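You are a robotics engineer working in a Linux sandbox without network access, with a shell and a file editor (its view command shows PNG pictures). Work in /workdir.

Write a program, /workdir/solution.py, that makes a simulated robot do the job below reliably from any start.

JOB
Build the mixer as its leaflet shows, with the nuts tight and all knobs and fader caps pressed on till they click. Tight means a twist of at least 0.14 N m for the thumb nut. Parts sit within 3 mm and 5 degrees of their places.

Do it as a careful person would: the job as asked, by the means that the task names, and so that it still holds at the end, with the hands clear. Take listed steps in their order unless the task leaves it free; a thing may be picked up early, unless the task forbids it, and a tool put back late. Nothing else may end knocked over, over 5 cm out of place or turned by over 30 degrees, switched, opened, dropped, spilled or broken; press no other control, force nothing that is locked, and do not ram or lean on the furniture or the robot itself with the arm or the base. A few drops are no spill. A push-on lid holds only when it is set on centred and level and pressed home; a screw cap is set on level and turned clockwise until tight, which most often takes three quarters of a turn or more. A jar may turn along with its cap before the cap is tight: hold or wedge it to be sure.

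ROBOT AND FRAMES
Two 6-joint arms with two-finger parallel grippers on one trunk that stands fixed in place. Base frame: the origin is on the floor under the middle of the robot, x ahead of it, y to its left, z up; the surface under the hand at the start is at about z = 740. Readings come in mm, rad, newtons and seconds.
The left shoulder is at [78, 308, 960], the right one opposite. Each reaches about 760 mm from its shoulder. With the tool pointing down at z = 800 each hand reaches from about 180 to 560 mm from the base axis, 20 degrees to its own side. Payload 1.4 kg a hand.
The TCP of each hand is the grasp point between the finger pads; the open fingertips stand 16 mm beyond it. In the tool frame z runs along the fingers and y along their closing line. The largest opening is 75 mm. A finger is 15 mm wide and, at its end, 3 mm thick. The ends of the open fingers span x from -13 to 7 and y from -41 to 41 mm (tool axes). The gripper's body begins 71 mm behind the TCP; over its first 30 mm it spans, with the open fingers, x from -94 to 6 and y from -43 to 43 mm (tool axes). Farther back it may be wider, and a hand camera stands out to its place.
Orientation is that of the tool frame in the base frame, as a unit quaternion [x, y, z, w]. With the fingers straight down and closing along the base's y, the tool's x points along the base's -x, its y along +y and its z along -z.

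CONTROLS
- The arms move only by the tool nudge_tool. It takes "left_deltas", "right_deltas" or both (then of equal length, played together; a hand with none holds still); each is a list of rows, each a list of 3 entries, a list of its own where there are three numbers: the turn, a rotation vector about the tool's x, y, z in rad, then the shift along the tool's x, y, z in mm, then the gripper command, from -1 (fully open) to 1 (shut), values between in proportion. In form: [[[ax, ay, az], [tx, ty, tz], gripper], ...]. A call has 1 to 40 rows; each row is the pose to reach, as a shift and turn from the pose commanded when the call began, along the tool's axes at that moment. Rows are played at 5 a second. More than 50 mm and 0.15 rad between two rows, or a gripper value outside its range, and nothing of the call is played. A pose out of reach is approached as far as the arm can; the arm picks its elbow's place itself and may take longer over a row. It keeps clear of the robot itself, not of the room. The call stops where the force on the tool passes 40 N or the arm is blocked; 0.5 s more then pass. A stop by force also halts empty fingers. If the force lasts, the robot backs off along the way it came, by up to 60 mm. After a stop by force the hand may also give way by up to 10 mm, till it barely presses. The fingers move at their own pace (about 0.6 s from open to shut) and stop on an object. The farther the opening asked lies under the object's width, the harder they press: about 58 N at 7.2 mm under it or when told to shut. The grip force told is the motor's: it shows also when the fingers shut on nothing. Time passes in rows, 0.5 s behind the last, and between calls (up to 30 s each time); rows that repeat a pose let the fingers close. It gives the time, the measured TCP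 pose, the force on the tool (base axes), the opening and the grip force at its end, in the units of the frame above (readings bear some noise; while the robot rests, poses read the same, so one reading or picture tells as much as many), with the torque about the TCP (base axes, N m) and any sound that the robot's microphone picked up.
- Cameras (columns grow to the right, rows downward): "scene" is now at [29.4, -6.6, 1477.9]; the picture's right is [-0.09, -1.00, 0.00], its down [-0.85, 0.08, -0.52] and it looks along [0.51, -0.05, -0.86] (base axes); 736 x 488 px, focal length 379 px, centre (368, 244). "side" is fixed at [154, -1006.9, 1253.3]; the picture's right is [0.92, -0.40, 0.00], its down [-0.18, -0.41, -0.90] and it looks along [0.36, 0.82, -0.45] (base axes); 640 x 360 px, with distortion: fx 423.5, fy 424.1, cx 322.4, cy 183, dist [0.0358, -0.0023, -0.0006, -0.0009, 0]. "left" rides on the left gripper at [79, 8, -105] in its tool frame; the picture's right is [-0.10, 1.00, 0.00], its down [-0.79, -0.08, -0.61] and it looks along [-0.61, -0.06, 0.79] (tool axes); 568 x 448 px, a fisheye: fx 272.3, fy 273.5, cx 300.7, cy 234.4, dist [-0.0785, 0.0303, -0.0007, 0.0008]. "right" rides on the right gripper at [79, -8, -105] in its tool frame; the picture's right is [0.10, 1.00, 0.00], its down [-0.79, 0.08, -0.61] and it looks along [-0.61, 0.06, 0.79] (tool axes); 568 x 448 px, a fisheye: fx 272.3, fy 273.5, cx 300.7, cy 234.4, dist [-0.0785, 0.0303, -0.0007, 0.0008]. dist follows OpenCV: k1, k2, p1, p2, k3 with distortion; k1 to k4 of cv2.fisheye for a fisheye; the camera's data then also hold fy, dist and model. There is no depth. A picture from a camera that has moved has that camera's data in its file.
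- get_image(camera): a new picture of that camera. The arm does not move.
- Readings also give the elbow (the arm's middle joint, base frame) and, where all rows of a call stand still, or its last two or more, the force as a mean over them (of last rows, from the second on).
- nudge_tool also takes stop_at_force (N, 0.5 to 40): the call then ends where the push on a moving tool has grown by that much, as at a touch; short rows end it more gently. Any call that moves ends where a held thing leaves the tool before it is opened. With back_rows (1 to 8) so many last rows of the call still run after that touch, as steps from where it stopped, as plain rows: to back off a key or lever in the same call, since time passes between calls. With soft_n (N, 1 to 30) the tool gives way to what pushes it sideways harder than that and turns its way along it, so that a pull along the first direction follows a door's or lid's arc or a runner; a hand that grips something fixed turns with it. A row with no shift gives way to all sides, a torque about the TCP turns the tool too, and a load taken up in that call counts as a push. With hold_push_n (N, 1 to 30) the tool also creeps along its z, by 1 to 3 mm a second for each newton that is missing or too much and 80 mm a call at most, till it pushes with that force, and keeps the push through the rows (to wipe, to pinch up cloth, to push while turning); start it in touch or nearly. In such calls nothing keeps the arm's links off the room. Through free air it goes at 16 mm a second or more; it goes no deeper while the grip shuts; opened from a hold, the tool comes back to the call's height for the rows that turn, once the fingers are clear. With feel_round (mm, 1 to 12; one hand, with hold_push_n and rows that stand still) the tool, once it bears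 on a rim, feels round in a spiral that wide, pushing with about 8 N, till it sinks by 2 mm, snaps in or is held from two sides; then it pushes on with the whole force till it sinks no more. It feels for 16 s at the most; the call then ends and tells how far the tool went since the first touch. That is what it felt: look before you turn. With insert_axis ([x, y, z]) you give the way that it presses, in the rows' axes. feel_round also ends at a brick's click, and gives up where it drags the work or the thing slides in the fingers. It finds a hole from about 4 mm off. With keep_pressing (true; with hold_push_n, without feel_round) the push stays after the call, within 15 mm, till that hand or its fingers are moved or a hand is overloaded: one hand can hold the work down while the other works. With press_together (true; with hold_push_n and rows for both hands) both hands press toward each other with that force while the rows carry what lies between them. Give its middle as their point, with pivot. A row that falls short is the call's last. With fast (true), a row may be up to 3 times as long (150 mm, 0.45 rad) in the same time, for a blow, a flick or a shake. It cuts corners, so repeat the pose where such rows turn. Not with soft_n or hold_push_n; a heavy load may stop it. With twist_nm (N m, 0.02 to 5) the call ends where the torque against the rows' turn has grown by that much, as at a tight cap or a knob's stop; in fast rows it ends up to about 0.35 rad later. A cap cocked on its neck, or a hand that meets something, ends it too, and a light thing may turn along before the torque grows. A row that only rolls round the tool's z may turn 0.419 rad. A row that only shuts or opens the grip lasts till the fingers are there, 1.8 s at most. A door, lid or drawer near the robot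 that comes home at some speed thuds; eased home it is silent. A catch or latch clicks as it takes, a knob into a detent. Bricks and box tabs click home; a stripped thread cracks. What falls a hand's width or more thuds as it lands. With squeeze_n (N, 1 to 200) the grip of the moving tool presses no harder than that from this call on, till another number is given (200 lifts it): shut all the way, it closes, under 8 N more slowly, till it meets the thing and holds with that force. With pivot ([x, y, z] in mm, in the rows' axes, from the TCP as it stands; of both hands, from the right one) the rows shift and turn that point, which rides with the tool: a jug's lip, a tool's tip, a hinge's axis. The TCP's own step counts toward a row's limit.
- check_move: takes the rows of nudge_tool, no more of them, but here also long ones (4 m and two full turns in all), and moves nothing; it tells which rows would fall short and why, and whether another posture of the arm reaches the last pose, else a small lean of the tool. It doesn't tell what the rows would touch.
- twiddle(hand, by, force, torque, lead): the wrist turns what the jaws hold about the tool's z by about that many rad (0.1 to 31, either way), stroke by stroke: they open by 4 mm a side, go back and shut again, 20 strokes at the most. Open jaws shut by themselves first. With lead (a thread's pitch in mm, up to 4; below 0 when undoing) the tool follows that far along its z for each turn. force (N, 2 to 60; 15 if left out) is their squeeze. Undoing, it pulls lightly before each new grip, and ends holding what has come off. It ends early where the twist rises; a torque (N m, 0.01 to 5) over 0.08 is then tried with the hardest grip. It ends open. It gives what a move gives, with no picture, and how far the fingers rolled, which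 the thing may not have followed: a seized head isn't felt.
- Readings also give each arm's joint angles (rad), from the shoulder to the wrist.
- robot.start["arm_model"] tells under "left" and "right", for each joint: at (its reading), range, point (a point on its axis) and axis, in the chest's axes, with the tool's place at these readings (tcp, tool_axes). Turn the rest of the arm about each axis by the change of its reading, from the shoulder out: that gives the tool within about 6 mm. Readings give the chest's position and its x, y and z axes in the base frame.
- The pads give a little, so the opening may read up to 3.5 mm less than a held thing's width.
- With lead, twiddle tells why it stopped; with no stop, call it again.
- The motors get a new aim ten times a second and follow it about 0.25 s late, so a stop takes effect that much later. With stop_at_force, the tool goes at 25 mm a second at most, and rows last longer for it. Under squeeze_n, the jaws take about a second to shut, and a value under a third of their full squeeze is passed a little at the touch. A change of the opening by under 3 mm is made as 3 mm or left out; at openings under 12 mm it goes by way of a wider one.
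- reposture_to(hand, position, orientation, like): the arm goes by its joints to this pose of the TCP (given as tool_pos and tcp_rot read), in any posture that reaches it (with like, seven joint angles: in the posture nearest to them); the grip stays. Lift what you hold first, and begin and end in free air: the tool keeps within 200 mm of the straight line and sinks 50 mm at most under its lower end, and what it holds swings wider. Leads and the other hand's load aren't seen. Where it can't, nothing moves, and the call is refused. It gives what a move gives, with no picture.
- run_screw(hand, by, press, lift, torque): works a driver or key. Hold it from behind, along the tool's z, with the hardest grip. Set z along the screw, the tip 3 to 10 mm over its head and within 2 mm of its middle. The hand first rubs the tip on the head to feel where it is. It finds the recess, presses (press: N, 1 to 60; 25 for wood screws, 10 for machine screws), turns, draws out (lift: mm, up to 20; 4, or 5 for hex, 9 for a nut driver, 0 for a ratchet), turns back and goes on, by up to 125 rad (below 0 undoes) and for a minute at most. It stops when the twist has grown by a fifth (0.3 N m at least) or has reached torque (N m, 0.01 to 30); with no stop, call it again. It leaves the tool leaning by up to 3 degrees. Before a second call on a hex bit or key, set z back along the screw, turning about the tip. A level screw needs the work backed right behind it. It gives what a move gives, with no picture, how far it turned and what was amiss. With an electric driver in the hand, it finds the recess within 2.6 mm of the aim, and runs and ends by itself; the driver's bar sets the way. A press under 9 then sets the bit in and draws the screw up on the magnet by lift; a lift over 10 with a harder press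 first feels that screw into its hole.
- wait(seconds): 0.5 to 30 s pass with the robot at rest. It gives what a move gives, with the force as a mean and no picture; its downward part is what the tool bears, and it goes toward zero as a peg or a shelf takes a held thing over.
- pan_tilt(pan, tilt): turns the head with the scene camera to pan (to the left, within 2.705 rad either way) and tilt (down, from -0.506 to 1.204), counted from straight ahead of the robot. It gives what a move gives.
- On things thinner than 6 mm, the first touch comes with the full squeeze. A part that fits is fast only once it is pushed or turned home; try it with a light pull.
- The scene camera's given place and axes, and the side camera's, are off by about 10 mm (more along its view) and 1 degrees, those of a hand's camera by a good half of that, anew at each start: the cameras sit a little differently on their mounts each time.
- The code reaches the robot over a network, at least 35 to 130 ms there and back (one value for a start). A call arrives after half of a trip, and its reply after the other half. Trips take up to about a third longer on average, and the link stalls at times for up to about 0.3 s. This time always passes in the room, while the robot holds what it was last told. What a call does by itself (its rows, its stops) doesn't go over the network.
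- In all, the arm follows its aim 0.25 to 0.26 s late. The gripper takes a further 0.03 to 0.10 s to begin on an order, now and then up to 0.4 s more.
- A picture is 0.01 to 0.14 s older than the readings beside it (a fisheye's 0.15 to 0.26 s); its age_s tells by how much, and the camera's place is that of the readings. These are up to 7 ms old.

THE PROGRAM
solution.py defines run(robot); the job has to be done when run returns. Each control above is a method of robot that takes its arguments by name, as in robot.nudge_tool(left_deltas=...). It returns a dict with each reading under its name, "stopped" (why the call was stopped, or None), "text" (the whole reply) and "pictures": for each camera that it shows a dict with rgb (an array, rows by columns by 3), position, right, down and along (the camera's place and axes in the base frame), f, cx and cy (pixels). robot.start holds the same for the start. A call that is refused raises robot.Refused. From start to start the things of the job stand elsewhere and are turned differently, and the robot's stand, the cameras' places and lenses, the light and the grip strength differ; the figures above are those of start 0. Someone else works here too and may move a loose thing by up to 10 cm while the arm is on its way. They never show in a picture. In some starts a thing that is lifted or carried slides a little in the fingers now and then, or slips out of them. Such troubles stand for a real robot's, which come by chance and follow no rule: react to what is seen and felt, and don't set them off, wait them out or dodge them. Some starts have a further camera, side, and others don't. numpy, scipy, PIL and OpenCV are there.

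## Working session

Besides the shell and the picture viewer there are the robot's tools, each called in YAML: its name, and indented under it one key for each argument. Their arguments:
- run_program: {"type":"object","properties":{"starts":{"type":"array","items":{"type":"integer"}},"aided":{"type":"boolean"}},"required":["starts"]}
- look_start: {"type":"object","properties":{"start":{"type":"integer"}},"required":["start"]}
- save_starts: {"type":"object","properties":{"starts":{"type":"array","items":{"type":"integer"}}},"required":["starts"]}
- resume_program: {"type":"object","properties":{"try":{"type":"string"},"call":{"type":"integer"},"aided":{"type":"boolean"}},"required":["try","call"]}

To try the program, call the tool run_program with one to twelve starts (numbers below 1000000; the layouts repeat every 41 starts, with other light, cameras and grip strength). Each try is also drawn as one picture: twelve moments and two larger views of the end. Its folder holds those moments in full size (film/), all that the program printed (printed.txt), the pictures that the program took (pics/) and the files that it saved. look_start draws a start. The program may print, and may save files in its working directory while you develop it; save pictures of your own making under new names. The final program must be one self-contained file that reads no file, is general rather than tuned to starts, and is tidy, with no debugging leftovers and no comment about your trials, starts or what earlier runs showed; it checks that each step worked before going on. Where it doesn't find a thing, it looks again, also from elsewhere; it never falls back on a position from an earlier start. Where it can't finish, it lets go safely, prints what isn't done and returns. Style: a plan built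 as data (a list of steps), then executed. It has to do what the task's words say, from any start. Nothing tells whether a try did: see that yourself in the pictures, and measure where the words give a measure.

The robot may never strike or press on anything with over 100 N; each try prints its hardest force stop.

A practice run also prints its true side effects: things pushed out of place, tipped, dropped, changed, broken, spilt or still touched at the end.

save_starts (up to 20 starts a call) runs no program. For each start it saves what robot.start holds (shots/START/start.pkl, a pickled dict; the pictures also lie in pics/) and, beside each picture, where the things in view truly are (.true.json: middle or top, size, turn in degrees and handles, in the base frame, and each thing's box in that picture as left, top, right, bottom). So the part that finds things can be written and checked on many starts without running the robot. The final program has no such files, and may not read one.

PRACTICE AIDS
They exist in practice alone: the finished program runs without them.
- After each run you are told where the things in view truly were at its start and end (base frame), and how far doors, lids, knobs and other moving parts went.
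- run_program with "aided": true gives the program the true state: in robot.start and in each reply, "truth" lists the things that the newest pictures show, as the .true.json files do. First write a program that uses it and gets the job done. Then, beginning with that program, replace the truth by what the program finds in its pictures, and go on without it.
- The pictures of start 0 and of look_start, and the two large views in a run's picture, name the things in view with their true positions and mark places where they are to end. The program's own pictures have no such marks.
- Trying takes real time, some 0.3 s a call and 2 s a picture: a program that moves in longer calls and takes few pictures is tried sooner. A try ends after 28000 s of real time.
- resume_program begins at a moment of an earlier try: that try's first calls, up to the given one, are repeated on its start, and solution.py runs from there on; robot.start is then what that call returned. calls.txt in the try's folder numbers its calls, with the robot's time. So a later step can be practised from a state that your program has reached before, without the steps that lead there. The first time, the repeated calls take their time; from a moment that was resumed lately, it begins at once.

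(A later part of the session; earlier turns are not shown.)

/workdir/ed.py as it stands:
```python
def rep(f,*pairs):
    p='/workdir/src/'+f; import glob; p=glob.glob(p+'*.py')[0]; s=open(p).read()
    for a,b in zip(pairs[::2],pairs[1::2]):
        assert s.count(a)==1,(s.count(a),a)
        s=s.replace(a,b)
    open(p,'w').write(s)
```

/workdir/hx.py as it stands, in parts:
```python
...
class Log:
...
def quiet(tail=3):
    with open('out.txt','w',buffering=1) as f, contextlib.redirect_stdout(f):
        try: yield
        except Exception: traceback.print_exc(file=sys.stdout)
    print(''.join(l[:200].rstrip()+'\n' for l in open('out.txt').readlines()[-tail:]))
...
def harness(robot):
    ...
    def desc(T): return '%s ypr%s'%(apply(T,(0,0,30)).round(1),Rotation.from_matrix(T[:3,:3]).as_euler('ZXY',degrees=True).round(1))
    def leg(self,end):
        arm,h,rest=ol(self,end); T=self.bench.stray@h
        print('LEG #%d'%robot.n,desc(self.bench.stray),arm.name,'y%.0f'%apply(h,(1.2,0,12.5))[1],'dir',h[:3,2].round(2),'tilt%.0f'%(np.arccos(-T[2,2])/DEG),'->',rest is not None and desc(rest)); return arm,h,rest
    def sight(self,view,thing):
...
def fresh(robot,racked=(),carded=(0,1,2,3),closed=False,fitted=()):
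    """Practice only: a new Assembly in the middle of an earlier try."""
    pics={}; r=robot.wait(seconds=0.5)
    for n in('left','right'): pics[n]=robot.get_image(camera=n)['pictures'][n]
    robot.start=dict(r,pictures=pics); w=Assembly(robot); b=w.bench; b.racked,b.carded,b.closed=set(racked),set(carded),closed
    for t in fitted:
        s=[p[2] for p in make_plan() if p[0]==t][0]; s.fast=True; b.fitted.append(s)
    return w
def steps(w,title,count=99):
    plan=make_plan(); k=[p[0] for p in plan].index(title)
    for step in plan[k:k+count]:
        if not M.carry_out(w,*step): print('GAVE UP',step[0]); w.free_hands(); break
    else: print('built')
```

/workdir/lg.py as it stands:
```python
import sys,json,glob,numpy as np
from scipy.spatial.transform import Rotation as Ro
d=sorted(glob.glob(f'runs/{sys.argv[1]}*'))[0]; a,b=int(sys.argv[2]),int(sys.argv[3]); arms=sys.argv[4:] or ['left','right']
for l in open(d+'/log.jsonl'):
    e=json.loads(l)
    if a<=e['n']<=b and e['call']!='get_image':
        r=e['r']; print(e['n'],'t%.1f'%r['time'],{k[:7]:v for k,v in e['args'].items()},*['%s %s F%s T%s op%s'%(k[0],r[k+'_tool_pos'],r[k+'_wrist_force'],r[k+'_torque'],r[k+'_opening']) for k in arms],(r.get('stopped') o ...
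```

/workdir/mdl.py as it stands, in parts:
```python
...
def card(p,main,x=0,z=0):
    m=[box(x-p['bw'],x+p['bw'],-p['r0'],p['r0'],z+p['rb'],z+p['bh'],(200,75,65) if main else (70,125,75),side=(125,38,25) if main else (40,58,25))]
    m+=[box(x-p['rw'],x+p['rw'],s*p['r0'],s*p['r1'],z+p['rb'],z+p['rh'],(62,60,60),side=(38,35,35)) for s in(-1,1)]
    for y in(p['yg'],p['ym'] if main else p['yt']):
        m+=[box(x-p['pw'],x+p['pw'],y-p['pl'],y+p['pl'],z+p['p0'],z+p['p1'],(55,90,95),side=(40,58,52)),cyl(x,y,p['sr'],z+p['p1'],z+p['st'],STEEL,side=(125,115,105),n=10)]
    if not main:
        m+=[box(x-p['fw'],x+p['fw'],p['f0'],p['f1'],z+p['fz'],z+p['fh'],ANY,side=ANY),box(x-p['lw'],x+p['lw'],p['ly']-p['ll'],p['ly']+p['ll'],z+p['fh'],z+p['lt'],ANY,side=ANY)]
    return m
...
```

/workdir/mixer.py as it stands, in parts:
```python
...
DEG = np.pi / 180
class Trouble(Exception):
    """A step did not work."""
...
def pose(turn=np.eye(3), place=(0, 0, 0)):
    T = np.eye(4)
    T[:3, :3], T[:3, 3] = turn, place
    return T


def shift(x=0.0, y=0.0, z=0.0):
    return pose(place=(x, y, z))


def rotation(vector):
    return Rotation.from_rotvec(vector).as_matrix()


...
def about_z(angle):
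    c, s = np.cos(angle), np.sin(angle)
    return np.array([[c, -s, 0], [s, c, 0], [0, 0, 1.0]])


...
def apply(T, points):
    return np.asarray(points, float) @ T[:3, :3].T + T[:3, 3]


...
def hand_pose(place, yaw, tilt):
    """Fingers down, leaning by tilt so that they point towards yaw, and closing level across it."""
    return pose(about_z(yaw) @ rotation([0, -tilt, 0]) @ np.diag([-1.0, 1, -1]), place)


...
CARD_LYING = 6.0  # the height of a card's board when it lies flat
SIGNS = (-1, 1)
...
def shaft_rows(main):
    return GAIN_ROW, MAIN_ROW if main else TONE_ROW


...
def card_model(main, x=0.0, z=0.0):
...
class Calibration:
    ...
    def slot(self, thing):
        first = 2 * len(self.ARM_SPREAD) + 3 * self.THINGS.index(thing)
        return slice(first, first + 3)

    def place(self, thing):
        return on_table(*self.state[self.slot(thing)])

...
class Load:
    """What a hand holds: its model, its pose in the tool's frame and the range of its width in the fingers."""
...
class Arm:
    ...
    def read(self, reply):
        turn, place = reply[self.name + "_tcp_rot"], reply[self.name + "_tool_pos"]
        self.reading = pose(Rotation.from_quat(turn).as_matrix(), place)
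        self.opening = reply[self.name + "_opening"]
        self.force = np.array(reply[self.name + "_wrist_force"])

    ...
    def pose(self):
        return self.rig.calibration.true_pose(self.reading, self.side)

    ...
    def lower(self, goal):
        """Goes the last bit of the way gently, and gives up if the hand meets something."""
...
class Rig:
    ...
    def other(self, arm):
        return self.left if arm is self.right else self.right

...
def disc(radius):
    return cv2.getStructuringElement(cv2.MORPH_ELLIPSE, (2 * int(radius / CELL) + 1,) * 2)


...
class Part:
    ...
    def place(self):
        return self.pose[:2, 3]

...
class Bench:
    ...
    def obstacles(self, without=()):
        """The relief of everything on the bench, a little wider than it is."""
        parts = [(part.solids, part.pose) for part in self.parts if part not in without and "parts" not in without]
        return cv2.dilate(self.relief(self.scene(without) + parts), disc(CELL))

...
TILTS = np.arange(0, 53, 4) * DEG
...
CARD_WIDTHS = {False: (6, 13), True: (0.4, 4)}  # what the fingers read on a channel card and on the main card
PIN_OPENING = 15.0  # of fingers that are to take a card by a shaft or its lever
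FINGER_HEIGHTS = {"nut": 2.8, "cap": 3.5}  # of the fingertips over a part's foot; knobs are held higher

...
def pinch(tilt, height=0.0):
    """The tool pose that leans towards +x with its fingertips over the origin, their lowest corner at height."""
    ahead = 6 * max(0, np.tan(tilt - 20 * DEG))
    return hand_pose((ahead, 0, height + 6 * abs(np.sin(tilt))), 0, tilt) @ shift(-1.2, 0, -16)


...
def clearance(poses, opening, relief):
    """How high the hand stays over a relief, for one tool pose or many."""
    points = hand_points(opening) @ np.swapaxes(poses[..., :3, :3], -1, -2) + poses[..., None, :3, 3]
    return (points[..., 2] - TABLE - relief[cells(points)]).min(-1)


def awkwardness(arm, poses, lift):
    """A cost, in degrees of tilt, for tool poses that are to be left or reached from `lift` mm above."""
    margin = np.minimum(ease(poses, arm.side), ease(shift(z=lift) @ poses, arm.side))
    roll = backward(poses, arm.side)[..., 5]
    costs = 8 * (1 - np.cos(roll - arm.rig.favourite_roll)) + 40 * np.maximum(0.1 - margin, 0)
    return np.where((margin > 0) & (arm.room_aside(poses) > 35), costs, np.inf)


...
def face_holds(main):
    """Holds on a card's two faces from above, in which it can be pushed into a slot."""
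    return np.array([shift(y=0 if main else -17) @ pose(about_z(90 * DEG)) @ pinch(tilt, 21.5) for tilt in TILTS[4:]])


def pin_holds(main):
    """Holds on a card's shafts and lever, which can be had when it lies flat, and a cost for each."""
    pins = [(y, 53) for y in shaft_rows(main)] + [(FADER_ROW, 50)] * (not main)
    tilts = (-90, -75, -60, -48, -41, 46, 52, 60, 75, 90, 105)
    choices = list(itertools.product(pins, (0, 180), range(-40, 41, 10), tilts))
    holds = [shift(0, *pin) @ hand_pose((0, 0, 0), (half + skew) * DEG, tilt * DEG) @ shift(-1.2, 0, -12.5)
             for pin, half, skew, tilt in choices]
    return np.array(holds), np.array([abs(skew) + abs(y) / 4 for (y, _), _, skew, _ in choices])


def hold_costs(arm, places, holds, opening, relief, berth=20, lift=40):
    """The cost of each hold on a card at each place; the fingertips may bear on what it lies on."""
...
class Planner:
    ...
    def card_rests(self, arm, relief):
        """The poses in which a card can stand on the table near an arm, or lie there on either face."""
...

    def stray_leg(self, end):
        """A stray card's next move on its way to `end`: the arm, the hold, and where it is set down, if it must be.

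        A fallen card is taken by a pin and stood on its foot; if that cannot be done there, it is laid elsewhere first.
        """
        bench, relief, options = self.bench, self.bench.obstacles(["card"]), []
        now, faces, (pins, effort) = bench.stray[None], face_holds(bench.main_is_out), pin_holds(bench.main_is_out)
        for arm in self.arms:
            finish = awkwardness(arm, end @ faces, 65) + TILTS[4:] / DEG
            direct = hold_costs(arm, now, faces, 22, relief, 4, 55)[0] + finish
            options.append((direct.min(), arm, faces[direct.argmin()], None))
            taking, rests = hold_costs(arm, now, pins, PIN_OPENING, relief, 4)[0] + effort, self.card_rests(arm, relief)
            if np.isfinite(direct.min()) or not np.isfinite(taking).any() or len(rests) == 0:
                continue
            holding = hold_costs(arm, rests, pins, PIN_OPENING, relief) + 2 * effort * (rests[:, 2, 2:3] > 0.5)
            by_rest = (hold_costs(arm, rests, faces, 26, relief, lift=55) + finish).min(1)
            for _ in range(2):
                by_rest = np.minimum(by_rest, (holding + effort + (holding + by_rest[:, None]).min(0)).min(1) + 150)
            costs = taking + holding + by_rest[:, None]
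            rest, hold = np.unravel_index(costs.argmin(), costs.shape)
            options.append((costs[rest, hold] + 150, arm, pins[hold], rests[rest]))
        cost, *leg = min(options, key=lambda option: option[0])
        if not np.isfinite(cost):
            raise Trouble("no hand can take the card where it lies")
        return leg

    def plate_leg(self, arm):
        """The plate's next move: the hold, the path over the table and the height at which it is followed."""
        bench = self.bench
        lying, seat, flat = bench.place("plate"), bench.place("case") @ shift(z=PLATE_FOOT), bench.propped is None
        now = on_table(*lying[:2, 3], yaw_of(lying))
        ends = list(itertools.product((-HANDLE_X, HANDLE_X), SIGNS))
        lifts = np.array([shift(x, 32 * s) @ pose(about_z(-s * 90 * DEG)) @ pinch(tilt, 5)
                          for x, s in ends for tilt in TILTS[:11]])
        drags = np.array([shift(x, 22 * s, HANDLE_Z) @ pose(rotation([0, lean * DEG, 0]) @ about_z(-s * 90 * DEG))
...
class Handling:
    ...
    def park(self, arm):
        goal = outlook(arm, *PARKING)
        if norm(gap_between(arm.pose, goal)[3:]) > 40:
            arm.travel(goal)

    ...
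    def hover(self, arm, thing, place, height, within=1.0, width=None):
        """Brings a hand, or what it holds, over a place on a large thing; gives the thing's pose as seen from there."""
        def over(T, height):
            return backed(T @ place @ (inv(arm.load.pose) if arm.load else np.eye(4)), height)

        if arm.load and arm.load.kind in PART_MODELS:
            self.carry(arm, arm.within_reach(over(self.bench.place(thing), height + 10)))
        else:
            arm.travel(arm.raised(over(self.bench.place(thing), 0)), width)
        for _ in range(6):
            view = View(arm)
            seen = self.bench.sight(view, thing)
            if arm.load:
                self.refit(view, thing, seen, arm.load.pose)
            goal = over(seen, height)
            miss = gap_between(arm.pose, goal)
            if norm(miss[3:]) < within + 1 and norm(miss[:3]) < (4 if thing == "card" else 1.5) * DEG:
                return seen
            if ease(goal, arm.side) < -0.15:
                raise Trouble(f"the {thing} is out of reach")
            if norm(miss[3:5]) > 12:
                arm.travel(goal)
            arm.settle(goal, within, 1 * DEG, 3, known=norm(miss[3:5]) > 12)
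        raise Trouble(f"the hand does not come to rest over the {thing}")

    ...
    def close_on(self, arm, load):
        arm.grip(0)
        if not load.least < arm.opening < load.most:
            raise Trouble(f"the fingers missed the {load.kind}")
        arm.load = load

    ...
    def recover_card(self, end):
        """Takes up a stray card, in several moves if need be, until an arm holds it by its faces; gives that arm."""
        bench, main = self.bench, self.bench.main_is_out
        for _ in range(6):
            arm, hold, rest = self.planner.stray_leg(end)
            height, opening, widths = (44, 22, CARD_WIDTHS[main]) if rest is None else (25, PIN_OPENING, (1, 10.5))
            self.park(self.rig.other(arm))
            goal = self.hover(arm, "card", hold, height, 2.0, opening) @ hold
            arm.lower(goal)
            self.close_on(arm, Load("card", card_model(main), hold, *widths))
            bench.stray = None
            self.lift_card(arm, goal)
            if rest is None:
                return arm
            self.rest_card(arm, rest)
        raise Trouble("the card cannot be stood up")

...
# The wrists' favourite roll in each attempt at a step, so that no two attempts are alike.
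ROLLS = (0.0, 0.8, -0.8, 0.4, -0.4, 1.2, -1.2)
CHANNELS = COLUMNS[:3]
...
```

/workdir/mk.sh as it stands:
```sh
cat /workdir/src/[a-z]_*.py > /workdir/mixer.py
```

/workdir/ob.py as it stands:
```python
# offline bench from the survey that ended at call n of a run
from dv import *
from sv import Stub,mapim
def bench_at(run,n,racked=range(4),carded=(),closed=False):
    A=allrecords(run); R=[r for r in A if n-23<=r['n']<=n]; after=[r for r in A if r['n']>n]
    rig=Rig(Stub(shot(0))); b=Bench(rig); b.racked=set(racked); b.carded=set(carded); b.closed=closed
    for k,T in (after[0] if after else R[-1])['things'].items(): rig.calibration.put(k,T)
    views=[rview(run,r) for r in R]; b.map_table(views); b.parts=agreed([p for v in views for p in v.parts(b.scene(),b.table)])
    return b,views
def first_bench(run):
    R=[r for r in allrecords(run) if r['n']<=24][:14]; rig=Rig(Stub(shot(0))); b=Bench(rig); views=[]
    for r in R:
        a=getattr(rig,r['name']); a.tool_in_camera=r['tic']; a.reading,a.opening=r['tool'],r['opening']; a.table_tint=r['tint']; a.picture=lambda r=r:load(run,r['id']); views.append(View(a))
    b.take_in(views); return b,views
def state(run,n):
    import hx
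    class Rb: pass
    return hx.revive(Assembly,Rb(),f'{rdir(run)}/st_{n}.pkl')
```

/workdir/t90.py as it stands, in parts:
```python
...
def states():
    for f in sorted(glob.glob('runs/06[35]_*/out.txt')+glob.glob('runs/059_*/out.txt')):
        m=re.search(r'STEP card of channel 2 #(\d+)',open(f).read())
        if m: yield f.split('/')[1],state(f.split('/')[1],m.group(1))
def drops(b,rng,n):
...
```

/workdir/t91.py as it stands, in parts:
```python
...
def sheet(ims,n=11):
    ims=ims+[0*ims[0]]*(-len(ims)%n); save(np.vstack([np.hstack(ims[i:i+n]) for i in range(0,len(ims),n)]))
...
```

View /workdir/v/a.png

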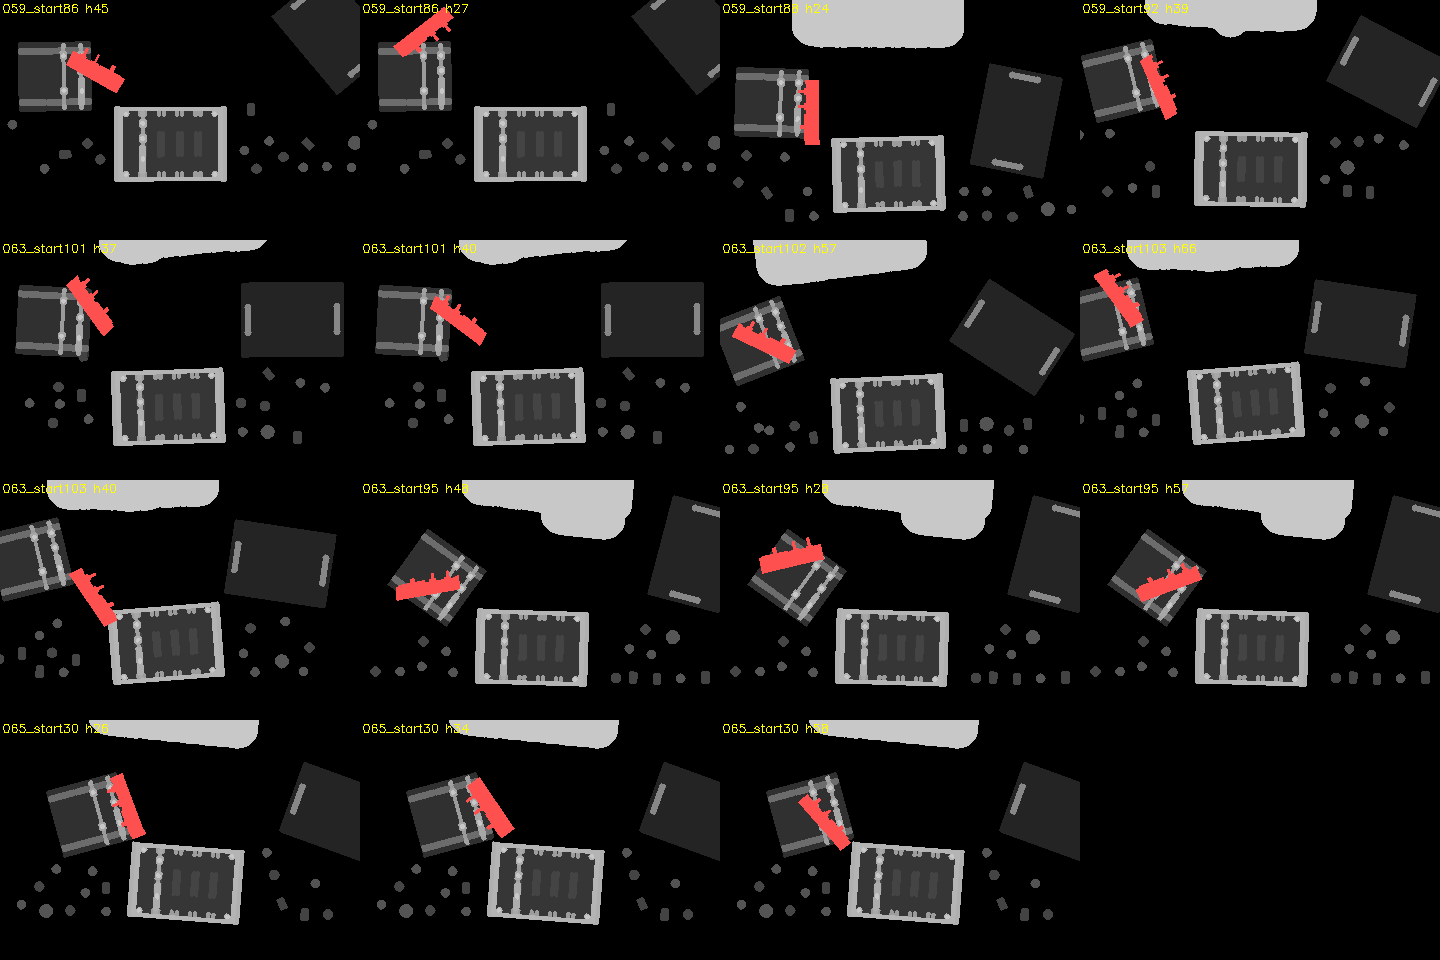

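```bash
cd /workdir && cat > e1.py <<'EOF'
from ed import rep
rep('g','''PIN_OPENING = 15.0  # of fingers that are to take a card by a shaft or its lever
''','',
'''def pin_holds(main):
    """Holds on a card's shafts and lever, which can be had when it lies flat, and a cost for each."""''',
'''# Holds on a fallen card. takes, leaves: the tool's poses in the card's frame before and after the fingers have shut.
Holds = collections.namedtuple("Holds", "takes leaves efforts opening widths")
# One move of a stray card. rest: where it is set down, or None if it is ready for its slot.
CardMove = collections.namedtuple("CardMove", "cost arm take leave opening widths rest")


def rail_holds():
    """Holds across the rail at either end of a lying card, which turns square as the fingers shut."""
    choices = list(itertools.product((-78, 78), SIGNS, (90, 270), range(-20, 21, 10), range(-36, 53, 8)))
    takes, leaves = (np.array([pose(rotation([0, face * 90 * DEG, 0]), (0, y, 19)) @ shift(z=-CARD_LYING)
                               @ pose(about_z((yaw + askew * skew) * DEG)) @ pinch(tilt * DEG, 0.5)
                               for y, face, yaw, skew, tilt in choices]) for askew in (1, 0))
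    return Holds(takes, leaves, np.array([20 + skew ** 2 / 6 for *_, skew, _ in choices]), 56, (33, 42))


def pin_holds(main):
    """Holds on a card's shafts and lever, in which it can be stood up."""''',
'''    holds = [shift(0, *pin) @ hand_pose((0, 0, 0), (half + skew) * DEG, tilt * DEG) @ shift(-1.2, 0, -12.5)
             for pin, half, skew, tilt in choices]
    return np.array(holds), np.array([abs(skew) + abs(y) / 4 for (y, _), _, skew, _ in choices])
''','''    holds = np.array([shift(0, *pin) @ hand_pose((0, 0, 0), (half + skew) * DEG, tilt * DEG) @ shift(-1.2, 0, -12.5)
                      for pin, half, skew, tilt in choices])
    return Holds(holds, holds, np.array([skew ** 2 / 10 + abs(y) / 4 for (y, _), _, skew, _ in choices]), 15, (1, 10.5))
''')
s=open('src/g_planning.py').read(); a=s.index('    def stray_leg'); b=s.index('    def plate_leg')
s=s[:a]+'''    def stray_leg(self, end):
        """A stray card's next move on its way to `end`.

        A fallen card is taken by a pin and stood on its foot; if that cannot be done there, it is laid elsewhere first.
        """
        bench, relief, main, moves = self.bench, self.bench.obstacles(["card"]), self.bench.main_is_out, []
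        now, faces, pins = bench.stray[None], face_holds(main), pin_holds(main)
        for arm in self.arms:
            finish, rests = awkwardness(arm, end @ faces, 65) + TILTS[4:] / DEG, self.card_rests(arm, relief)
            direct = hold_costs(arm, now, faces, 22, relief, 4, 55)[0] + finish
            moves.append(CardMove(direct.min(), arm, *[faces[direct.argmin()]] * 2, 22, CARD_WIDTHS[main], None))
            if np.isfinite(direct.min()) or len(rests) == 0:
                continue
            standing, by_rest = rests[:, 2, 2:3] > 0.5, hold_costs(arm, rests, faces, 26, relief, lift=55) + finish
            holding = hold_costs(arm, rests, pins.takes, pins.opening, relief) + (0.5 + standing) * pins.efforts
            by_rest = by_rest.min(1)
            for _ in range(2):
                by_rest = np.minimum(by_rest, (holding + (holding + by_rest[:, None]).min(0)).min(1) + 150)
            for holds in (pins, rail_holds()):
                taking = hold_costs(arm, now, holds.takes, holds.opening, relief, 4)[0]
                for k in np.nonzero(np.isfinite(taking))[0]:
                    leaving = hold_costs(arm, rests, holds.leaves[[k]], holds.opening, relief)
                    costs = (leaving + (1 + standing) * holds.efforts[k])[:, 0] + by_rest
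                    moves.append(CardMove(taking[k] + costs.min() + bench.chance.uniform(150, 170), arm, holds.takes[k],
                                          holds.leaves[k], holds.opening, holds.widths, rests[costs.argmin()]))
        move = min(moves, key=lambda move: move.cost)
        if not np.isfinite(move.cost):
            raise Trouble("no hand can take the card where it lies")
        return move

'''+s[b:]
s=s.replace('''                for k in np.nonzero(np.isfinite(taking))[0]:
                    leaving = hold_costs(arm, rests, holds.leaves[[k]], holds.opening, relief)
                    costs = (leaving + (1 + standing) * holds.efforts[k])[:, 0] + by_rest
                    moves.append(CardMove(taking[k] + costs.min() + bench.chance.uniform(150, 170), arm, holds.takes[k],
                                          holds.leaves[k], holds.opening, holds.widths, rests[costs.argmin()]))
''','''                usable = np.nonzero(np.isfinite(taking))[0]
                leaving = hold_costs(arm, rests, holds.leaves[usable], holds.opening, relief) + by_rest[:, None]
                for k, costs in zip(usable, (leaving + (1 + standing) * holds.efforts[usable]).T):
                    moves.append(CardMove(taking[k] + costs.min() + bench.chance.uniform(150, 170), arm, holds.takes[k],
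                                          holds.leaves[k], holds.opening, holds.widths, rests[costs.argmin()]))
''')
open('src/g_planning.py','w').write(s)
rep('h','''        bench, main = self.bench, self.bench.main_is_out
        for _ in range(6):
            arm, hold, rest = self.planner.stray_leg(end)
            height, opening, widths = (44, 22, CARD_WIDTHS[main]) if rest is None else (25, PIN_OPENING, (1, 10.5))
            self.park(self.rig.other(arm))
            goal = self.hover(arm, "card", hold, height, 2.0, opening) @ hold
            arm.lower(goal)
            self.close_on(arm, Load("card", card_model(main), hold, *widths))
            bench.stray = None
''','''        for _ in range(6):
            _, arm, take, leave, opening, widths, rest = self.planner.stray_leg(end)
            self.park(self.rig.other(arm))
            goal = self.hover(arm, "card", take, 44 if rest is None else 25, 2.0, opening) @ take
            arm.lower(goal)
            self.close_on(arm, Load("card", card_model(self.bench.main_is_out), leave, *widths))
            self.bench.stray = None
''')
rep('j','(0.0, 0.8, -0.8, 0.4, -0.4, 1.2, -1.2)','(0.0, 0.8, -0.8, 0.4, -0.4, 1.2, -1.2, 0.2, -0.6, 0.6)')
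s=open('hx.py').read()
s=s.replace("arm,h,rest=ol(self,end); T=","mv=ol(self,end); arm,h,rest=mv.arm,mv.take,mv.rest; T=").replace("arm.name,'y%.0f'%apply(h,(1.2,0,12.5))[1]","arm.name,'cost%.0f op%d'%(mv.cost,mv.opening),'y%.0f'%apply(h,(1.2,0,12.5))[1]").replace("desc(rest)); return arm,h,rest","desc(rest)); return mv")
open('hx.py','w').write(s)
EOF
python e1.py && sh mk.sh && cat > t103.py <<'EOF'
from t90 import *
rng=np.random.default_rng(1)
for name,w in list(states())[::4]:
    for p in w.bench.parts: p.lie=0
    b=w.bench; b.racked-={1}
    for T in drops(b,rng,3):
        b.stray=T; t=time.time()
        try: m=w.planner.stray_leg(b.place('case')@shift(-23,0,8)); print(name,m.arm.name,round(m.cost),m.opening,'stand' if m.rest[2,2]>.5 else 'lie',m.rest[:2,3].round(),'%.1fs'%(time.time()-t))
        except Trouble as e: print(name,e)
EOF
OMP_NUM_THREADS=1 python t103.py; awk 'length>120' mixer.py
```

```text
059_start85 left 223 15 stand [460. 540.] 3.5s
059_start85 left 375 56 lie [405. 646.] 3.5s
059_start85 left 264 15 stand [420. 580.] 3.5s
059_start89 left 376 15 lie [465. 530.] 3.8s
059_start89 left 374 56 lie [475. 526.] 4.0s
059_start89 left 237 15 stand [540. 460.] 3.9s
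063_start100 left 370 56 lie [415. 450.] 4.6s
063_start100 left 230 15 stand [380. 540.] 4.9s
063_start100 left 379 15 lie [448. 470.] 4.5s
063_start94 left 254 15 stand [420. 460.] 3.1s
063_start94 left 213 15 stand [420. 460.] 3.2s
063_start94 left 204 15 stand [460. 420.] 3.4s
065_start27 right 215 15 stand [ 380. -580.] 2.8s
065_start27 left 198 15 stand [500. 340.] 3.1s
065_start27 left 333 15 stand [420. 420.] 2.9s
```

```bash
cd /workdir && tail -2 runs/068_start30/calls.txt; cat > solution.py <<'EOF'
import sys; sys.path.insert(0,'/workdir')
from hx import *
def run(robot):
  with quiet(1):
    steps(fresh(harness(robot),[2],[0,1]),'card of channel 3',1)
EOF
ls runs | tail -5
```

```text
577 942.0 s nudge_tool
578 948.8 s nudge_tool
067_start30
068_start30
069_start100
069_start96
070_start96
```

resume_program:
  try: "068_start30"
  call: 578

```text
start 30: the program ran to its end; ended at 1376 s after 224 calls; force stops 0; side effects: none; picture: runs/071_start30/film.png
truly, at the start (base frame, mm): mixer case middle [617.0, -65.0, 770.0], turned -91.0 degrees; channel card middle [586.0, 271.0, 776.0], turned -74.0 degrees; channel card middle [623.0, 144.0, 776.0], turned -74.0 degrees; channel card middle [598.0, 229.0, 776.0], turned -74.0 degrees; main card middle [611.0, 186.0, 776.0], turned -74.0 degrees; faceplate middle [618.0, -414.0, 758.0], turned 71.0 degrees; thumb nut middle [473.0, 35.0, 746.0], turned -149.0 degrees; thumb nut middle [422.0, 116.0, 746.0], turned 153.0 degrees; thumb nut middle [461.0, -102.0, 746.0], turned -161.0 degrees; thumb nut middle [441.0, -205.0, 746.0], turned -138.0 degrees; red knob middle [475.0, 118.0, 749.0], turned 2.0 degrees; red knob middle [463.0, 197.0, 749.0], turned 94.0 degrees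; red knob middle [518.0, -235.0, 749.0], turned 61.0 degrees; blue knob middle [409.0, 214.0, 749.0], turned 121.0 degrees; blue knob middle [446.0, -357.0, 749.0], turned 126.0 degrees; blue knob middle [467.0, 290.0, 749.0], turned 141.0 degrees
truly, at the end (base frame, mm): mixer case middle [435.0, -33.0, 770.0], turned -93.0 degrees; channel card middle [439.0, 35.0, 778.0], turned -93.0 degrees; channel card middle [618.0, 89.0, 746.0], turned 98.0 degrees; channel card middle [437.0, -10.0, 778.0], turned -93.0 degrees; main card middle [610.0, 189.0, 776.0], turned -73.0 degrees; faceplate middle [618.0, -414.0, 758.0], turned 71.0 degrees; thumb nut middle [425.0, 162.0, 746.0], turned -59.0 degrees; thumb nut middle [364.0, 251.0, 746.0], turned 169.0 degrees; thumb nut middle [360.0, -464.0, 746.0], turned 138.0 degrees; thumb nut middle [463.0, -256.0, 746.0], turned -156.0 degrees; red knob middle [366.0, 162.0, 749.0], turned 2.0 degrees; red knob middle [463.0, 197.0, 749.0], turned 94.0 degrees; red knob middle [518.0, -235.0, 749.0], turned 61.0 degrees; blue knob middle [409.0, 214.0, 749.0], turned 121.0 degrees; blue knob middle [446.0, -357.0, 749.0], turned 126.0 degrees; blue knob middle [467.0, 290.0, 749.0], turned 141.0 degrees
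[224-224] free_hands ->
```

resume_program:
  try: "064_start30"
  call: 394

```text
start 30: the program ran to its end; ended at 812 s after 102 calls; force stops 0; side effects: none; picture: runs/072_start30/film.png
truly, at the start (base frame, mm): mixer case middle [617.0, -65.0, 770.0], turned -91.0 degrees; channel card middle [586.0, 271.0, 776.0], turned -74.0 degrees; channel card middle [623.0, 144.0, 776.0], turned -74.0 degrees; channel card middle [598.0, 229.0, 776.0], turned -74.0 degrees; main card middle [611.0, 186.0, 776.0], turned -74.0 degrees; faceplate middle [618.0, -414.0, 758.0], turned 71.0 degrees; thumb nut middle [473.0, 35.0, 746.0], turned -149.0 degrees; thumb nut middle [422.0, 116.0, 746.0], turned 153.0 degrees; thumb nut middle [461.0, -102.0, 746.0], turned -161.0 degrees; thumb nut middle [441.0, -205.0, 746.0], turned -138.0 degrees; red knob middle [475.0, 118.0, 749.0], turned 2.0 degrees; red knob middle [463.0, 197.0, 749.0], turned 94.0 degrees; red knob middle [518.0, -235.0, 749.0], turned 61.0 degrees; blue knob middle [409.0, 214.0, 749.0], turned 121.0 degrees; blue knob middle [446.0, -357.0, 749.0], turned 126.0 degrees; blue knob middle [467.0, 290.0, 749.0], turned 141.0 degrees
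truly, at the end (base frame, mm): mixer case middle [435.0, -33.0, 770.0], turned -93.0 degrees; channel card middle [439.0, 36.0, 778.0], turned -93.0 degrees; channel card middle [434.0, -56.0, 778.0], turned -93.0 degrees; channel card middle [437.0, -10.0, 778.0], turned -93.0 degrees; main card middle [610.0, 189.0, 776.0], turned -73.0 degrees; faceplate middle [618.0, -414.0, 758.0], turned 71.0 degrees; thumb nut middle [425.0, 162.0, 746.0], turned -59.0 degrees; thumb nut middle [364.0, 251.0, 746.0], turned 169.0 degrees; thumb nut middle [360.0, -464.0, 746.0], turned 138.0 degrees; thumb nut middle [463.0, -256.0, 746.0], turned -156.0 degrees; red knob middle [366.0, 162.0, 749.0], turned 2.0 degrees; red knob middle [463.0, 197.0, 749.0], turned 94.0 degrees; red knob middle [518.0, -235.0, 749.0], turned 61.0 degrees; blue knob middle [409.0, 214.0, 749.0], turned 121.0 degrees; blue knob middle [446.0, -357.0, 749.0], turned 126.0 degrees; blue knob middle [467.0, 290.0, 749.0], turned 141.0 degrees
built
```

```bash
cd /workdir && for r in 071 072; do echo == $r; grep -v '  see [crp][al][sca]' runs/${r}_start30/out.txt | cut -c1-200 | grep -v 'hover\|SURVEY'; done
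```

```text
== 071
STEP card of channel 3 #3 t950
[3-3] free_hands -> 
card of channel 3: no hand can take the card where it lies
[25-25] free_hands -> 
card of channel 3: no hand can take the card where it lies
[47-47] free_hands -> 
card of channel 3: no hand can take the card where it lies
[69-69] free_hands -> 
card of channel 3: no hand can take the card where it lies
[91-91] free_hands -> 
card of channel 3: no hand can take the card where it lies
[113-113] free_hands -> 
card of channel 3: no hand can take the card where it lies
[135-135] free_hands -> 
card of channel 3: no hand can take the card where it lies
[157-157] free_hands -> 
card of channel 3: no hand can take the card where it lies
[179-180] free_hands -> 
card of channel 3: no hand can take the card where it lies
[202-202] free_hands -> 
card of channel 3: no hand can take the card where it lies
GAVE UP card of channel 3
[224-224] free_hands -> 
== 072
STEP card of channel 3 #3 t630
[3-3] free_hands -> 
LEG #25 [602.5  80.6 767.6] ypr[-70.9 -17.5  99.5] left cost378 op56 y-78 dir [ 0.72  0.69 -0.  ] tilt28 -> [500. 460. 746.] ypr[-80.   0.  90.]
    see card #27 [604.8  80.3 766.8] ypr[-70.5 -17.6 100.6]
    see card #30 [604.8  79.  766.2] ypr[-70.7 -17.8 101.2]
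    grip #33 36.7
    #35 stopped in row 19 (left hand): the held thing left the tool; the commanded pose is now the measured one heard: thud, thud
[34-35] rest_card RAISED Trouble('the card slipped out of the left hand')
card of channel 3: the card slipped out of the left hand
[35-39] free_hands -> 
LEG #61 [492.6 489.  747.3] ypr[-87.5   0.4  85.6] left cost208 op15 y14 dir [ 0.72  0.   -0.69] tilt40 -> [540. 380. 770.] ypr[-20.   0.   0.]
    see card #63 [500.7 495.3 753.3] ypr[-87.9   1.7  87.6]
    see card #65 [497.3 496.1 752.5] ypr[-87.5   1.2  87.2]
    see card #67 [497.2 495.8 752.9] ypr[-87.4   1.2  86.7]
    grip #70 3.6
[71-82] rest_card L(op15.6) (540.0,380.0,740.0;-20.0) -> 
LEG #82 [540. 380. 770.] ypr[-20.   0.   0.] left cost34 op22 y-18 dir [ 0.    0.28 -0.96] tilt16 -> False
    see card #84 [548.8 371.7 765.4] ypr[-19.2   2.2  -2.4]
    see card #86 [545.7 370.3 768.2] ypr[-19.6   0.5  -0.3]
    see card #88 [547.2 371.1 767.8] ypr[-19.4   0.8  -0.7]
    grip #91 9.1
[92-101] slide_in L(op26.0) (23.0,0.0,8.0;0.0) -> 
[101-102] check_card L(op26.0) 2 -> 
built
```

```bash
cd /workdir && cat > t104.py <<'EOF'
from t90 import *
from t91 import sheet
def draw(b,rel,T=None):
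    im=cv2.cvtColor(np.clip(rel*3+30*(rel>0),0,200).astype(np.uint8),cv2.COLOR_GRAY2RGB)
    for s in card_model(False):
        cv2.fillConvexPoly(im,cv2.convexHull(np.round((apply(b.stray if T is None else T,s.corners)[:,1::-1]-GRID_CORNER[::-1])/CELL).astype(np.int32)),(255,80,80))
    return cv2.resize(np.ascontiguousarray(im[60:300,170:490][::-1,::-1]),None,fx=2,fy=2,interpolation=0)
if __name__=='__main__':
    w=state(sys.argv[1],sys.argv[2]); b=w.bench; rel=b.obstacles(['card']); print(b.stray)
    for a in w.rig.arms:
        for H in(pin_holds(False),rail_holds()):
            P=b.stray@H.takes; tl=np.arccos(-P[:,2,2])/DEG; ok=np.isfinite(awkwardness(a,P,40))&(tl<63); r2=np.maximum(rel,cv2.dilate(rel*(rel>35)*(rel<TALL),disc(4))); c=clearance(P,H.opening,r2)
            print(a.name,H.opening,ok.sum(),(c>-2.5).sum(),[(int(tl[k]),int(c[k]),int(H.efforts[k])) for k in np.argsort(-np.where(ok,c,-999))[:min(6,ok.sum())]])
    sheet([draw(b,rel),cv2.resize(cv2.imread(f'runs/{sys.argv[1]}/film/'+sorted(os.listdir(f'runs/{sys.argv[1]}/film'))[-1])[...,::-1],(640,480))],2)
EOF
sed -i '1i import os' t104.py; ls runs/071_start30/ runs/071_start30/film | head -50 | tr '\n' ' '; python t104.py 071_start30 s25
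```

```text
runs/071_start30/: calls.txt film film.png log.jsonl out.txt pics printed.txt q.txt solution.py st_3.pkl st_s113.pkl st_s135.pkl st_s157.pkl st_s179.pkl st_s202.pkl st_s224.pkl st_s25.pkl st_s47.pkl st_s69.pkl st_s91.pkl views.pkl  runs/071_start30/film: 00_627s.png 01_674s.png 02_769s.png 03_810s.png 04_854s.png 05_900s.png 06_1000s.png 07_1053s.png 08_1124s.png 09_1184s.png 10_1359s.png 11_1376s.png [[ -0.01   0.92   0.39 606.07]
 [  0.05   0.39  -0.92 111.87]
 [ -1.     0.01  -0.05 749.72]
 [  0.     0.     0.     1.  ]]
left 15 3 135 [(41, -2, 163), (32, -12, 99), (41, -22, 169)]
left 56 28 23 [(19, -44, 86), (27, -44, 86), (35, -44, 86), (43, -44, 86), (44, -44, 36), (51, -45, 86)]
right 15 20 135 [(40, -2, 163), (35, -2, 99), (44, -3, 163), (44, -3, 99), (50, -4, 163), (52, -4, 99)]
right 56 15 23 [(35, -44, 86), (43, -44, 86), (44, -44, 36), (36, -46, 36), (44, -46, 20), (36, -46, 20)]
```

View /workdir/v/a.png

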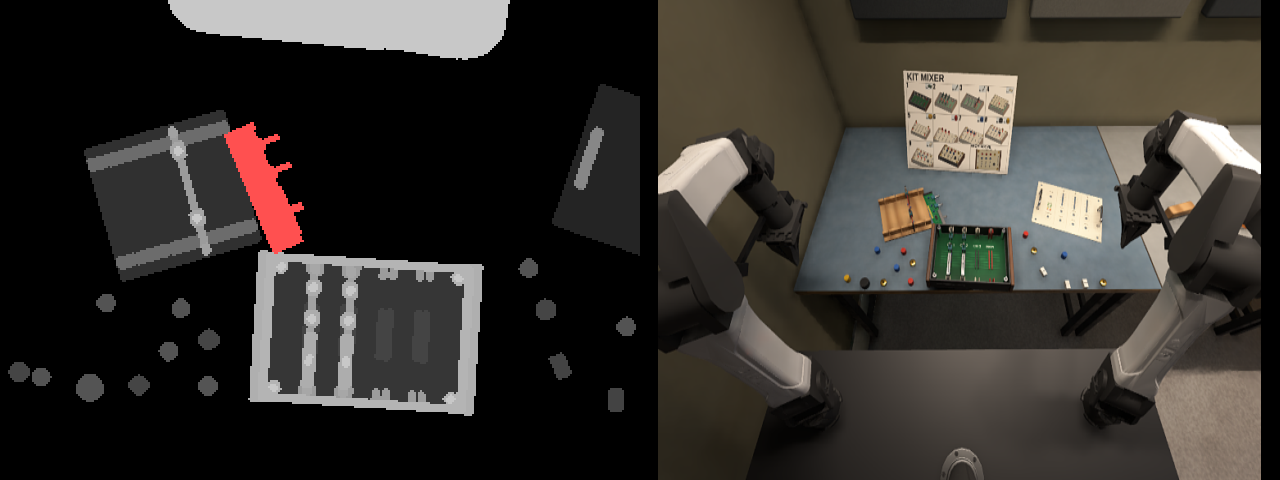

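```bash
cd /workdir && cat > e1.py <<'EOF'
from ed import rep
s=open('src/g_planning.py').read(); a=s.index('def rail_holds'); b=s.index('def pin_holds')
s=s[:a]+'''def top_holds(points, yaws, height, opening, widths):
    """Holds from above across a block of a lying card, which turns square as the fingers shut.

    points: the blocks' middles (y, z); height: of the fingertips over the middle of the board.
    """
    choices = list(itertools.product(points, SIGNS, yaws, range(-20, 21, 10), range(-36, 53, 8)))
    takes, leaves = (np.array([pose(rotation([0, face * 90 * DEG, 0]) @ about_z((yaw + askew * skew) * DEG), (0, *point))
                               @ pinch(tilt * DEG, height) for point, face, yaw, skew, tilt in choices])
                     for askew in (1, 0))
    return Holds(takes, leaves, np.array([20 + skew ** 2 / 6 for *_, skew, _ in choices]), opening, widths)


def rail_holds():
    return top_holds([(-78, 19), (78, 19)], (90, 270), -5.5, 56, (33, 42))


def pot_holds(main):
    return top_holds([(y, 33) for y in shaft_rows(main)], (0, 90, 180, 270), 0, 28, (8, 17))


'''+s[b:]
s=s.replace('(pins, rail_holds())','(pins, rail_holds(), pot_holds(main))')
open('src/g_planning.py','w').write(s)
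EOF
python e1.py && sh mk.sh && cat > t105.py <<'EOF'
from t90 import *
rng=np.random.default_rng(0); tot=[]; HS=pin_holds(False),rail_holds(),pot_holds(False)
for name,w in states():
    for p in w.bench.parts: p.lie=0
    b=w.bench; b.racked-={1}; rel=b.obstacles(['card'])
    for T in drops(b,rng,30):
        r=[any(np.isfinite(hold_costs(a,T[None],H.takes[H.efforts<90],H.opening,rel,4)).any() for a in w.rig.arms) for H in HS]
        tot.append(r+[r[0]|r[1],r[0]|r[2],any(r)])
print(np.mean(tot,0))
w=state('071_start30','s25'); m=w.planner.stray_leg(w.bench.place('case')@shift(23,0,8)); print(m.arm.name,m.cost,m.opening)
EOF
OMP_NUM_THREADS=1 python t105.py
```

```text
[0.83 0.91 0.93 0.96 0.94 0.98]
left 458.7318094288264 28
```

resume_program:
  try: "068_start30"
  call: 578

```text
start 30: the program ran to its end; ended at 1618 s after 348 calls; force stops 0; side effects: none; picture: runs/073_start30/film.png
truly, at the start (base frame, mm): mixer case middle [617.0, -65.0, 770.0], turned -91.0 degrees; channel card middle [586.0, 271.0, 776.0], turned -74.0 degrees; channel card middle [623.0, 144.0, 776.0], turned -74.0 degrees; channel card middle [598.0, 229.0, 776.0], turned -74.0 degrees; main card middle [611.0, 186.0, 776.0], turned -74.0 degrees; faceplate middle [618.0, -414.0, 758.0], turned 71.0 degrees; thumb nut middle [473.0, 35.0, 746.0], turned -149.0 degrees; thumb nut middle [422.0, 116.0, 746.0], turned 153.0 degrees; thumb nut middle [461.0, -102.0, 746.0], turned -161.0 degrees; thumb nut middle [441.0, -205.0, 746.0], turned -138.0 degrees; red knob middle [475.0, 118.0, 749.0], turned 2.0 degrees; red knob middle [463.0, 197.0, 749.0], turned 94.0 degrees; red knob middle [518.0, -235.0, 749.0], turned 61.0 degrees; blue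 knob middle [409.0, 214.0, 749.0], turned 121.0 degrees; blue knob middle [446.0, -357.0, 749.0], turned 126.0 degrees; blue knob middle [467.0, 290.0, 749.0], turned 141.0 degrees
truly, at the end (base frame, mm): mixer case middle [435.0, -33.0, 770.0], turned -93.0 degrees; channel card middle [439.0, 35.0, 778.0], turned -93.0 degrees; channel card middle [648.0, -130.0, 770.0], turned -100.0 degrees; channel card middle [437.0, -10.0, 778.0], turned -93.0 degrees; main card middle [610.0, 189.0, 776.0], turned -73.0 degrees; faceplate middle [618.0, -414.0, 758.0], turned 71.0 degrees; thumb nut middle [425.0, 162.0, 746.0], turned -59.0 degrees; thumb nut middle [364.0, 251.0, 746.0], turned 169.0 degrees; thumb nut middle [360.0, -464.0, 746.0], turned 138.0 degrees; thumb nut middle [463.0, -256.0, 746.0], turned -156.0 degrees; red knob middle [366.0, 162.0, 749.0], turned 2.0 degrees; red knob middle [463.0, 197.0, 749.0], turned 94.0 degrees; red knob middle [518.0, -235.0, 749.0], turned 61.0 degrees; blue knob middle [409.0, 214.0, 749.0], turned 121.0 degrees; blue knob middle [446.0, -357.0, 749.0], turned 126.0 degrees; blue knob middle [467.0, 290.0, 749.0], turned 141.0 degrees
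[347-348] free_hands ->
```

```bash
cd /workdir && for r in 073; do echo == $r; grep -v '  see [crp][al][sca]' runs/${r}_start30/out.txt | cut -c1-200 | grep -v 'hover\|SURVEY'; done
```

```text
== 073
STEP card of channel 3 #3 t950
[3-3] free_hands -> 
LEG #25 [618.   85.2 748.6] ypr[-67.    0.6  92.9] left cost451 op28 y14 dir [0.81 0.55 0.2 ] tilt36 -> [500. 460. 746.] ypr[-80.   0.  90.]
    see card #27 [618.6  87.4 747.3] ypr[-67.2   0.1  92.7]
    see card #29 [618.5  87.8 747. ] ypr[-67.2   0.2  92.6]
card of channel 3: the fingers missed the card
[31-35] free_hands -> 
LEG #57 [624.5  71.2 746.2] ypr[-70.5   0.3  83.5] left cost411 op28 y14 dir [0.81 0.58 0.1 ] tilt38 -> [460. 460. 746.] ypr[-80.   0.  90.]
    see card #59 [626.3  71.7 746.7] ypr[-70.5   0.4  84.4]
    see card #62 [626.1  73.3 746.8] ypr[-70.4   0.6  84.8]
card of channel 3: the fingers missed the card
[64-68] free_hands -> 
LEG #90 [628.8  68.3 747.7] ypr[-78.2  -0.1  84.4] right cost422 op15 y-38 dir [ 0.68  0.39 -0.62] tilt42 -> [ 620. -140.  770.] ypr[-60.   0.   0.]
    see card #92 [631.5  70.7 749.9] ypr[-76.5   0.1  85.8]
    see card #96 [630.6  73.7 749.9] ypr[-76.    0.7  85.6]
card of channel 3: the right hand met something
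[98-102] free_hands -> 
LEG #124 [630.   68.6 748.7] ypr[-78.    0.   84.2] right cost408 op15 y-38 dir [ 0.68  0.39 -0.62] tilt42 -> [ 620. -140.  770.] ypr[-60.   0.   0.]
    see card #126 [633.   71.8 748.2] ypr[-76.3   0.9  86.4]
    see card #129 [633.   70.3 748.5] ypr[-76.2   0.6  85.7]
card of channel 3: the right hand met something
[131-135] free_hands -> 
LEG #157 [633.3  68.7 746. ] ypr[-76.    0.7  85.1] left cost465 op15 y-38 dir [0.91 0.33 0.26] tilt29 -> [540. 420. 746.] ypr[-60.   0.  90.]
    see card #159 [641.4  76.7 749.6] ypr[-76.1   1.   85.2]
    see card #161 [640.4  77.1 748.3] ypr[-75.9   1.2  84.9]
card of channel 3: the left hand met something
[163-167] free_hands -> 
LEG #189 [638.5  62.9 747.4] ypr[-77.    0.   88.3] right cost429 op15 y-38 dir [ 0.75  0.43 -0.5 ] tilt40 -> [ 500. -580.  770.] ypr[-120.    0.    0.]
    see card #191 [641.1  66.1 748.9] ypr[-75.8  -0.1  90.6]
    see card #194 [642.2  65.5 747.1] ypr[-75.9   0.6  90.9]
    see card #196 [642.1  65.7 747.4] ypr[-75.9   0.6  91.1]
card of channel 3: the right hand met something
[198-202] free_hands -> 
LEG #224 [639.7  64.1 748.6] ypr[-76.8  -0.2  88.6] right cost430 op15 y-38 dir [ 0.64  0.37 -0.67] tilt49 -> [ 500. -580.  770.] ypr[-120.    0.    0.]
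    see card #226 [642.4  65.3 747. ] ypr[-75.1   0.7  89.1]
    see card #228 [642.5  65.9 746.5] ypr[-75.1   0.5  88.4]
card of channel 3: the right hand met something
[230-234] free_hands -> 
LEG #256 [641.3  63.3 747.6] ypr[-75.1   0.4  84.4] right cost417 op15 y-38 dir [ 0.75  0.43 -0.5 ] tilt38 -> [ 620. -100.  770.] ypr[-40.   0.   0.]
    see card #258 [644.1  67.2 748.5] ypr[-74.1   0.4  86.3]
    see card #260 [644.3  66.8 747.3] ypr[-74.    0.8  85.9]
card of channel 3: the right hand met something
[262-266] free_hands -> 
LEG #288 [642.6  63.1 747.5] ypr[-74.1   0.3  83.8] right cost416 op15 y-38 dir [ 0.57  0.33 -0.75] tilt50 -> [ 500. -580.  770.] ypr[-120.    0.    0.]
    see card #290 [644.   67.3 747.4] ypr[-73.8   1.   84.1]
    see card #292 [642.4  69.9 745.8] ypr[-73.5   0.8  83.7]
    see card #294 [643.1  70.5 747. ] ypr[-73.7   0.9  83.7]
card of channel 3: the right hand met something
[296-300] free_hands -> 
LEG #322 [642.   66.  747.6] ypr[-76.6   0.6  84.2] right cost421 op15 y-38 dir [ 0.75  0.43 -0.5 ] tilt38 -> [ 620. -100.  770.] ypr[-40.   0.   0.]
    see card #324 [645.1  67.5 749.2] ypr[-75.5   0.3  86.3]
    see card #328 [644.8  69.5 749.4] ypr[-75.2   0.8  86.2]
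    grip #331 6.5
[332-345] rest_card R(op13.3) (620.0,-100.0,740.0;-40.0) -> 
LEG #345 [ 620. -100.  770.] ypr[-40.   0.   0.] right cost37 op22 y-18 dir [ 0.    0.53 -0.85] tilt32 -> False
card of channel 3: the card is not where it was
GAVE UP card of channel 3
[347-348] free_hands -> 
```

```bash
cd /workdir && python lg.py 073_start30 28 32 left | cut -c1-170; python lg.py 073_start30 62 65 left | cut -c1-170; python lg.py 073_start30 96 99 right | cut -c1-170;  python lg.py 073_start30 129 132 right | cut -c1-170; cat t73.py; python t73.py 073_start30 29 62 96 347
```

```text
28 t999.9 {'left_de': 6} l [618.8, 94.1, 785.3] F[-1.0, -0.1, 1.6] T[0.03, 0.04, 0.04] op28.1 
30 t1001.9 {'left_de': 6, 'stop_at': 20} l [619.8, 94.9, 760.5] F[-6.5, 2.0, 1.7] T[-0.01, -0.02, -0.01] op28.1 
31 t1003.2 {'left_de': 3, 'squeeze': 200} l [620.9, 95.1, 760.1] F[3.5, -1.7, 2.4] T[0.0, 0.03, 0.03] op0.0 
32 t1004.4 {'left_de': 3} l [620.9, 95.0, 760.5] F[-4.9, 1.6, 0.5] T[0.05, -0.03, 0.0] op0.0 
63 t1061.8 {'left_de': 6, 'stop_at': 20} l [628.6, 82.7, 760.0] F[2.6, -1.4, 1.5] T[-0.01, 0.06, -0.01] op28.1 
64 t1063.1 {'left_de': 3, 'squeeze': 200} l [629.6, 82.0, 760.0] F[3.8, -1.8, 1.3] T[-0.01, 0.06, -0.06] op0.0 
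65 t1064.3 {'left_de': 3} l [630.5, 82.4, 760.3] F[-3.9, 0.6, 1.0] T[-0.01, -0.02, -0.01] op0.0 
97 t1123.5 {'right_d': 6, 'stop_at': 20} r [595.2, 42.6, 764.9] F[-1.0, -1.1, 6.0] T[-0.62, 0.04, -0.3] op15.1 
98 t1124.5 {'right_d': 2, 'stop_at': 12} r [595.2, 42.6, 764.9] F[-1.7, -0.4, 6.2] T[-0.73, 0.02, -0.33] op14.8 
99 t1125.8 {'right_d': 4} r [594.7, 42.3, 766.4] F[5.3, 1.7, -1.3] T[0.04, 0.01, -0.01] op15.1 
130 t1186.2 {'right_d': 6, 'stop_at': 20} r [596.2, 40.7, 764.7] F[-9.3, -2.9, 11.2] T[-1.24, -0.01, -0.61] op15.1 
131 t1187.2 {'right_d': 2, 'stop_at': 12} r [596.2, 40.7, 764.8] F[-9.2, -4.3, 11.1] T[-1.2, -0.02, -0.57] op15.1 
132 t1188.8 {'right_d': 5} r [595.8, 41.4, 768.0] F[5.4, 2.0, -0.3] T[-0.11, 0.06, 0.04] op14.8 
from dv import *
import sys
run=sys.argv[1]; ns=list(map(int,sys.argv[2:]))
A=allrecords(run); ims=[]
for n in ns:
    r=min(A,key=lambda r:abs(r['n']-n)); v=rview(run,r); print(r['n'],r['id'],r['tool'][:3,3],r['opening'])
    ims.append(draw(v.picture,[],k=1.2))
save(np.hstack(ims))
29 661 [624.75  87.55 789.08] 28.1
62 695 [632.66  75.83 787.63] 28.1
96 730 [584.29  29.8  780.69] 15.1
347 988 [ 607.21 -116.94  870.25] 22.1
```

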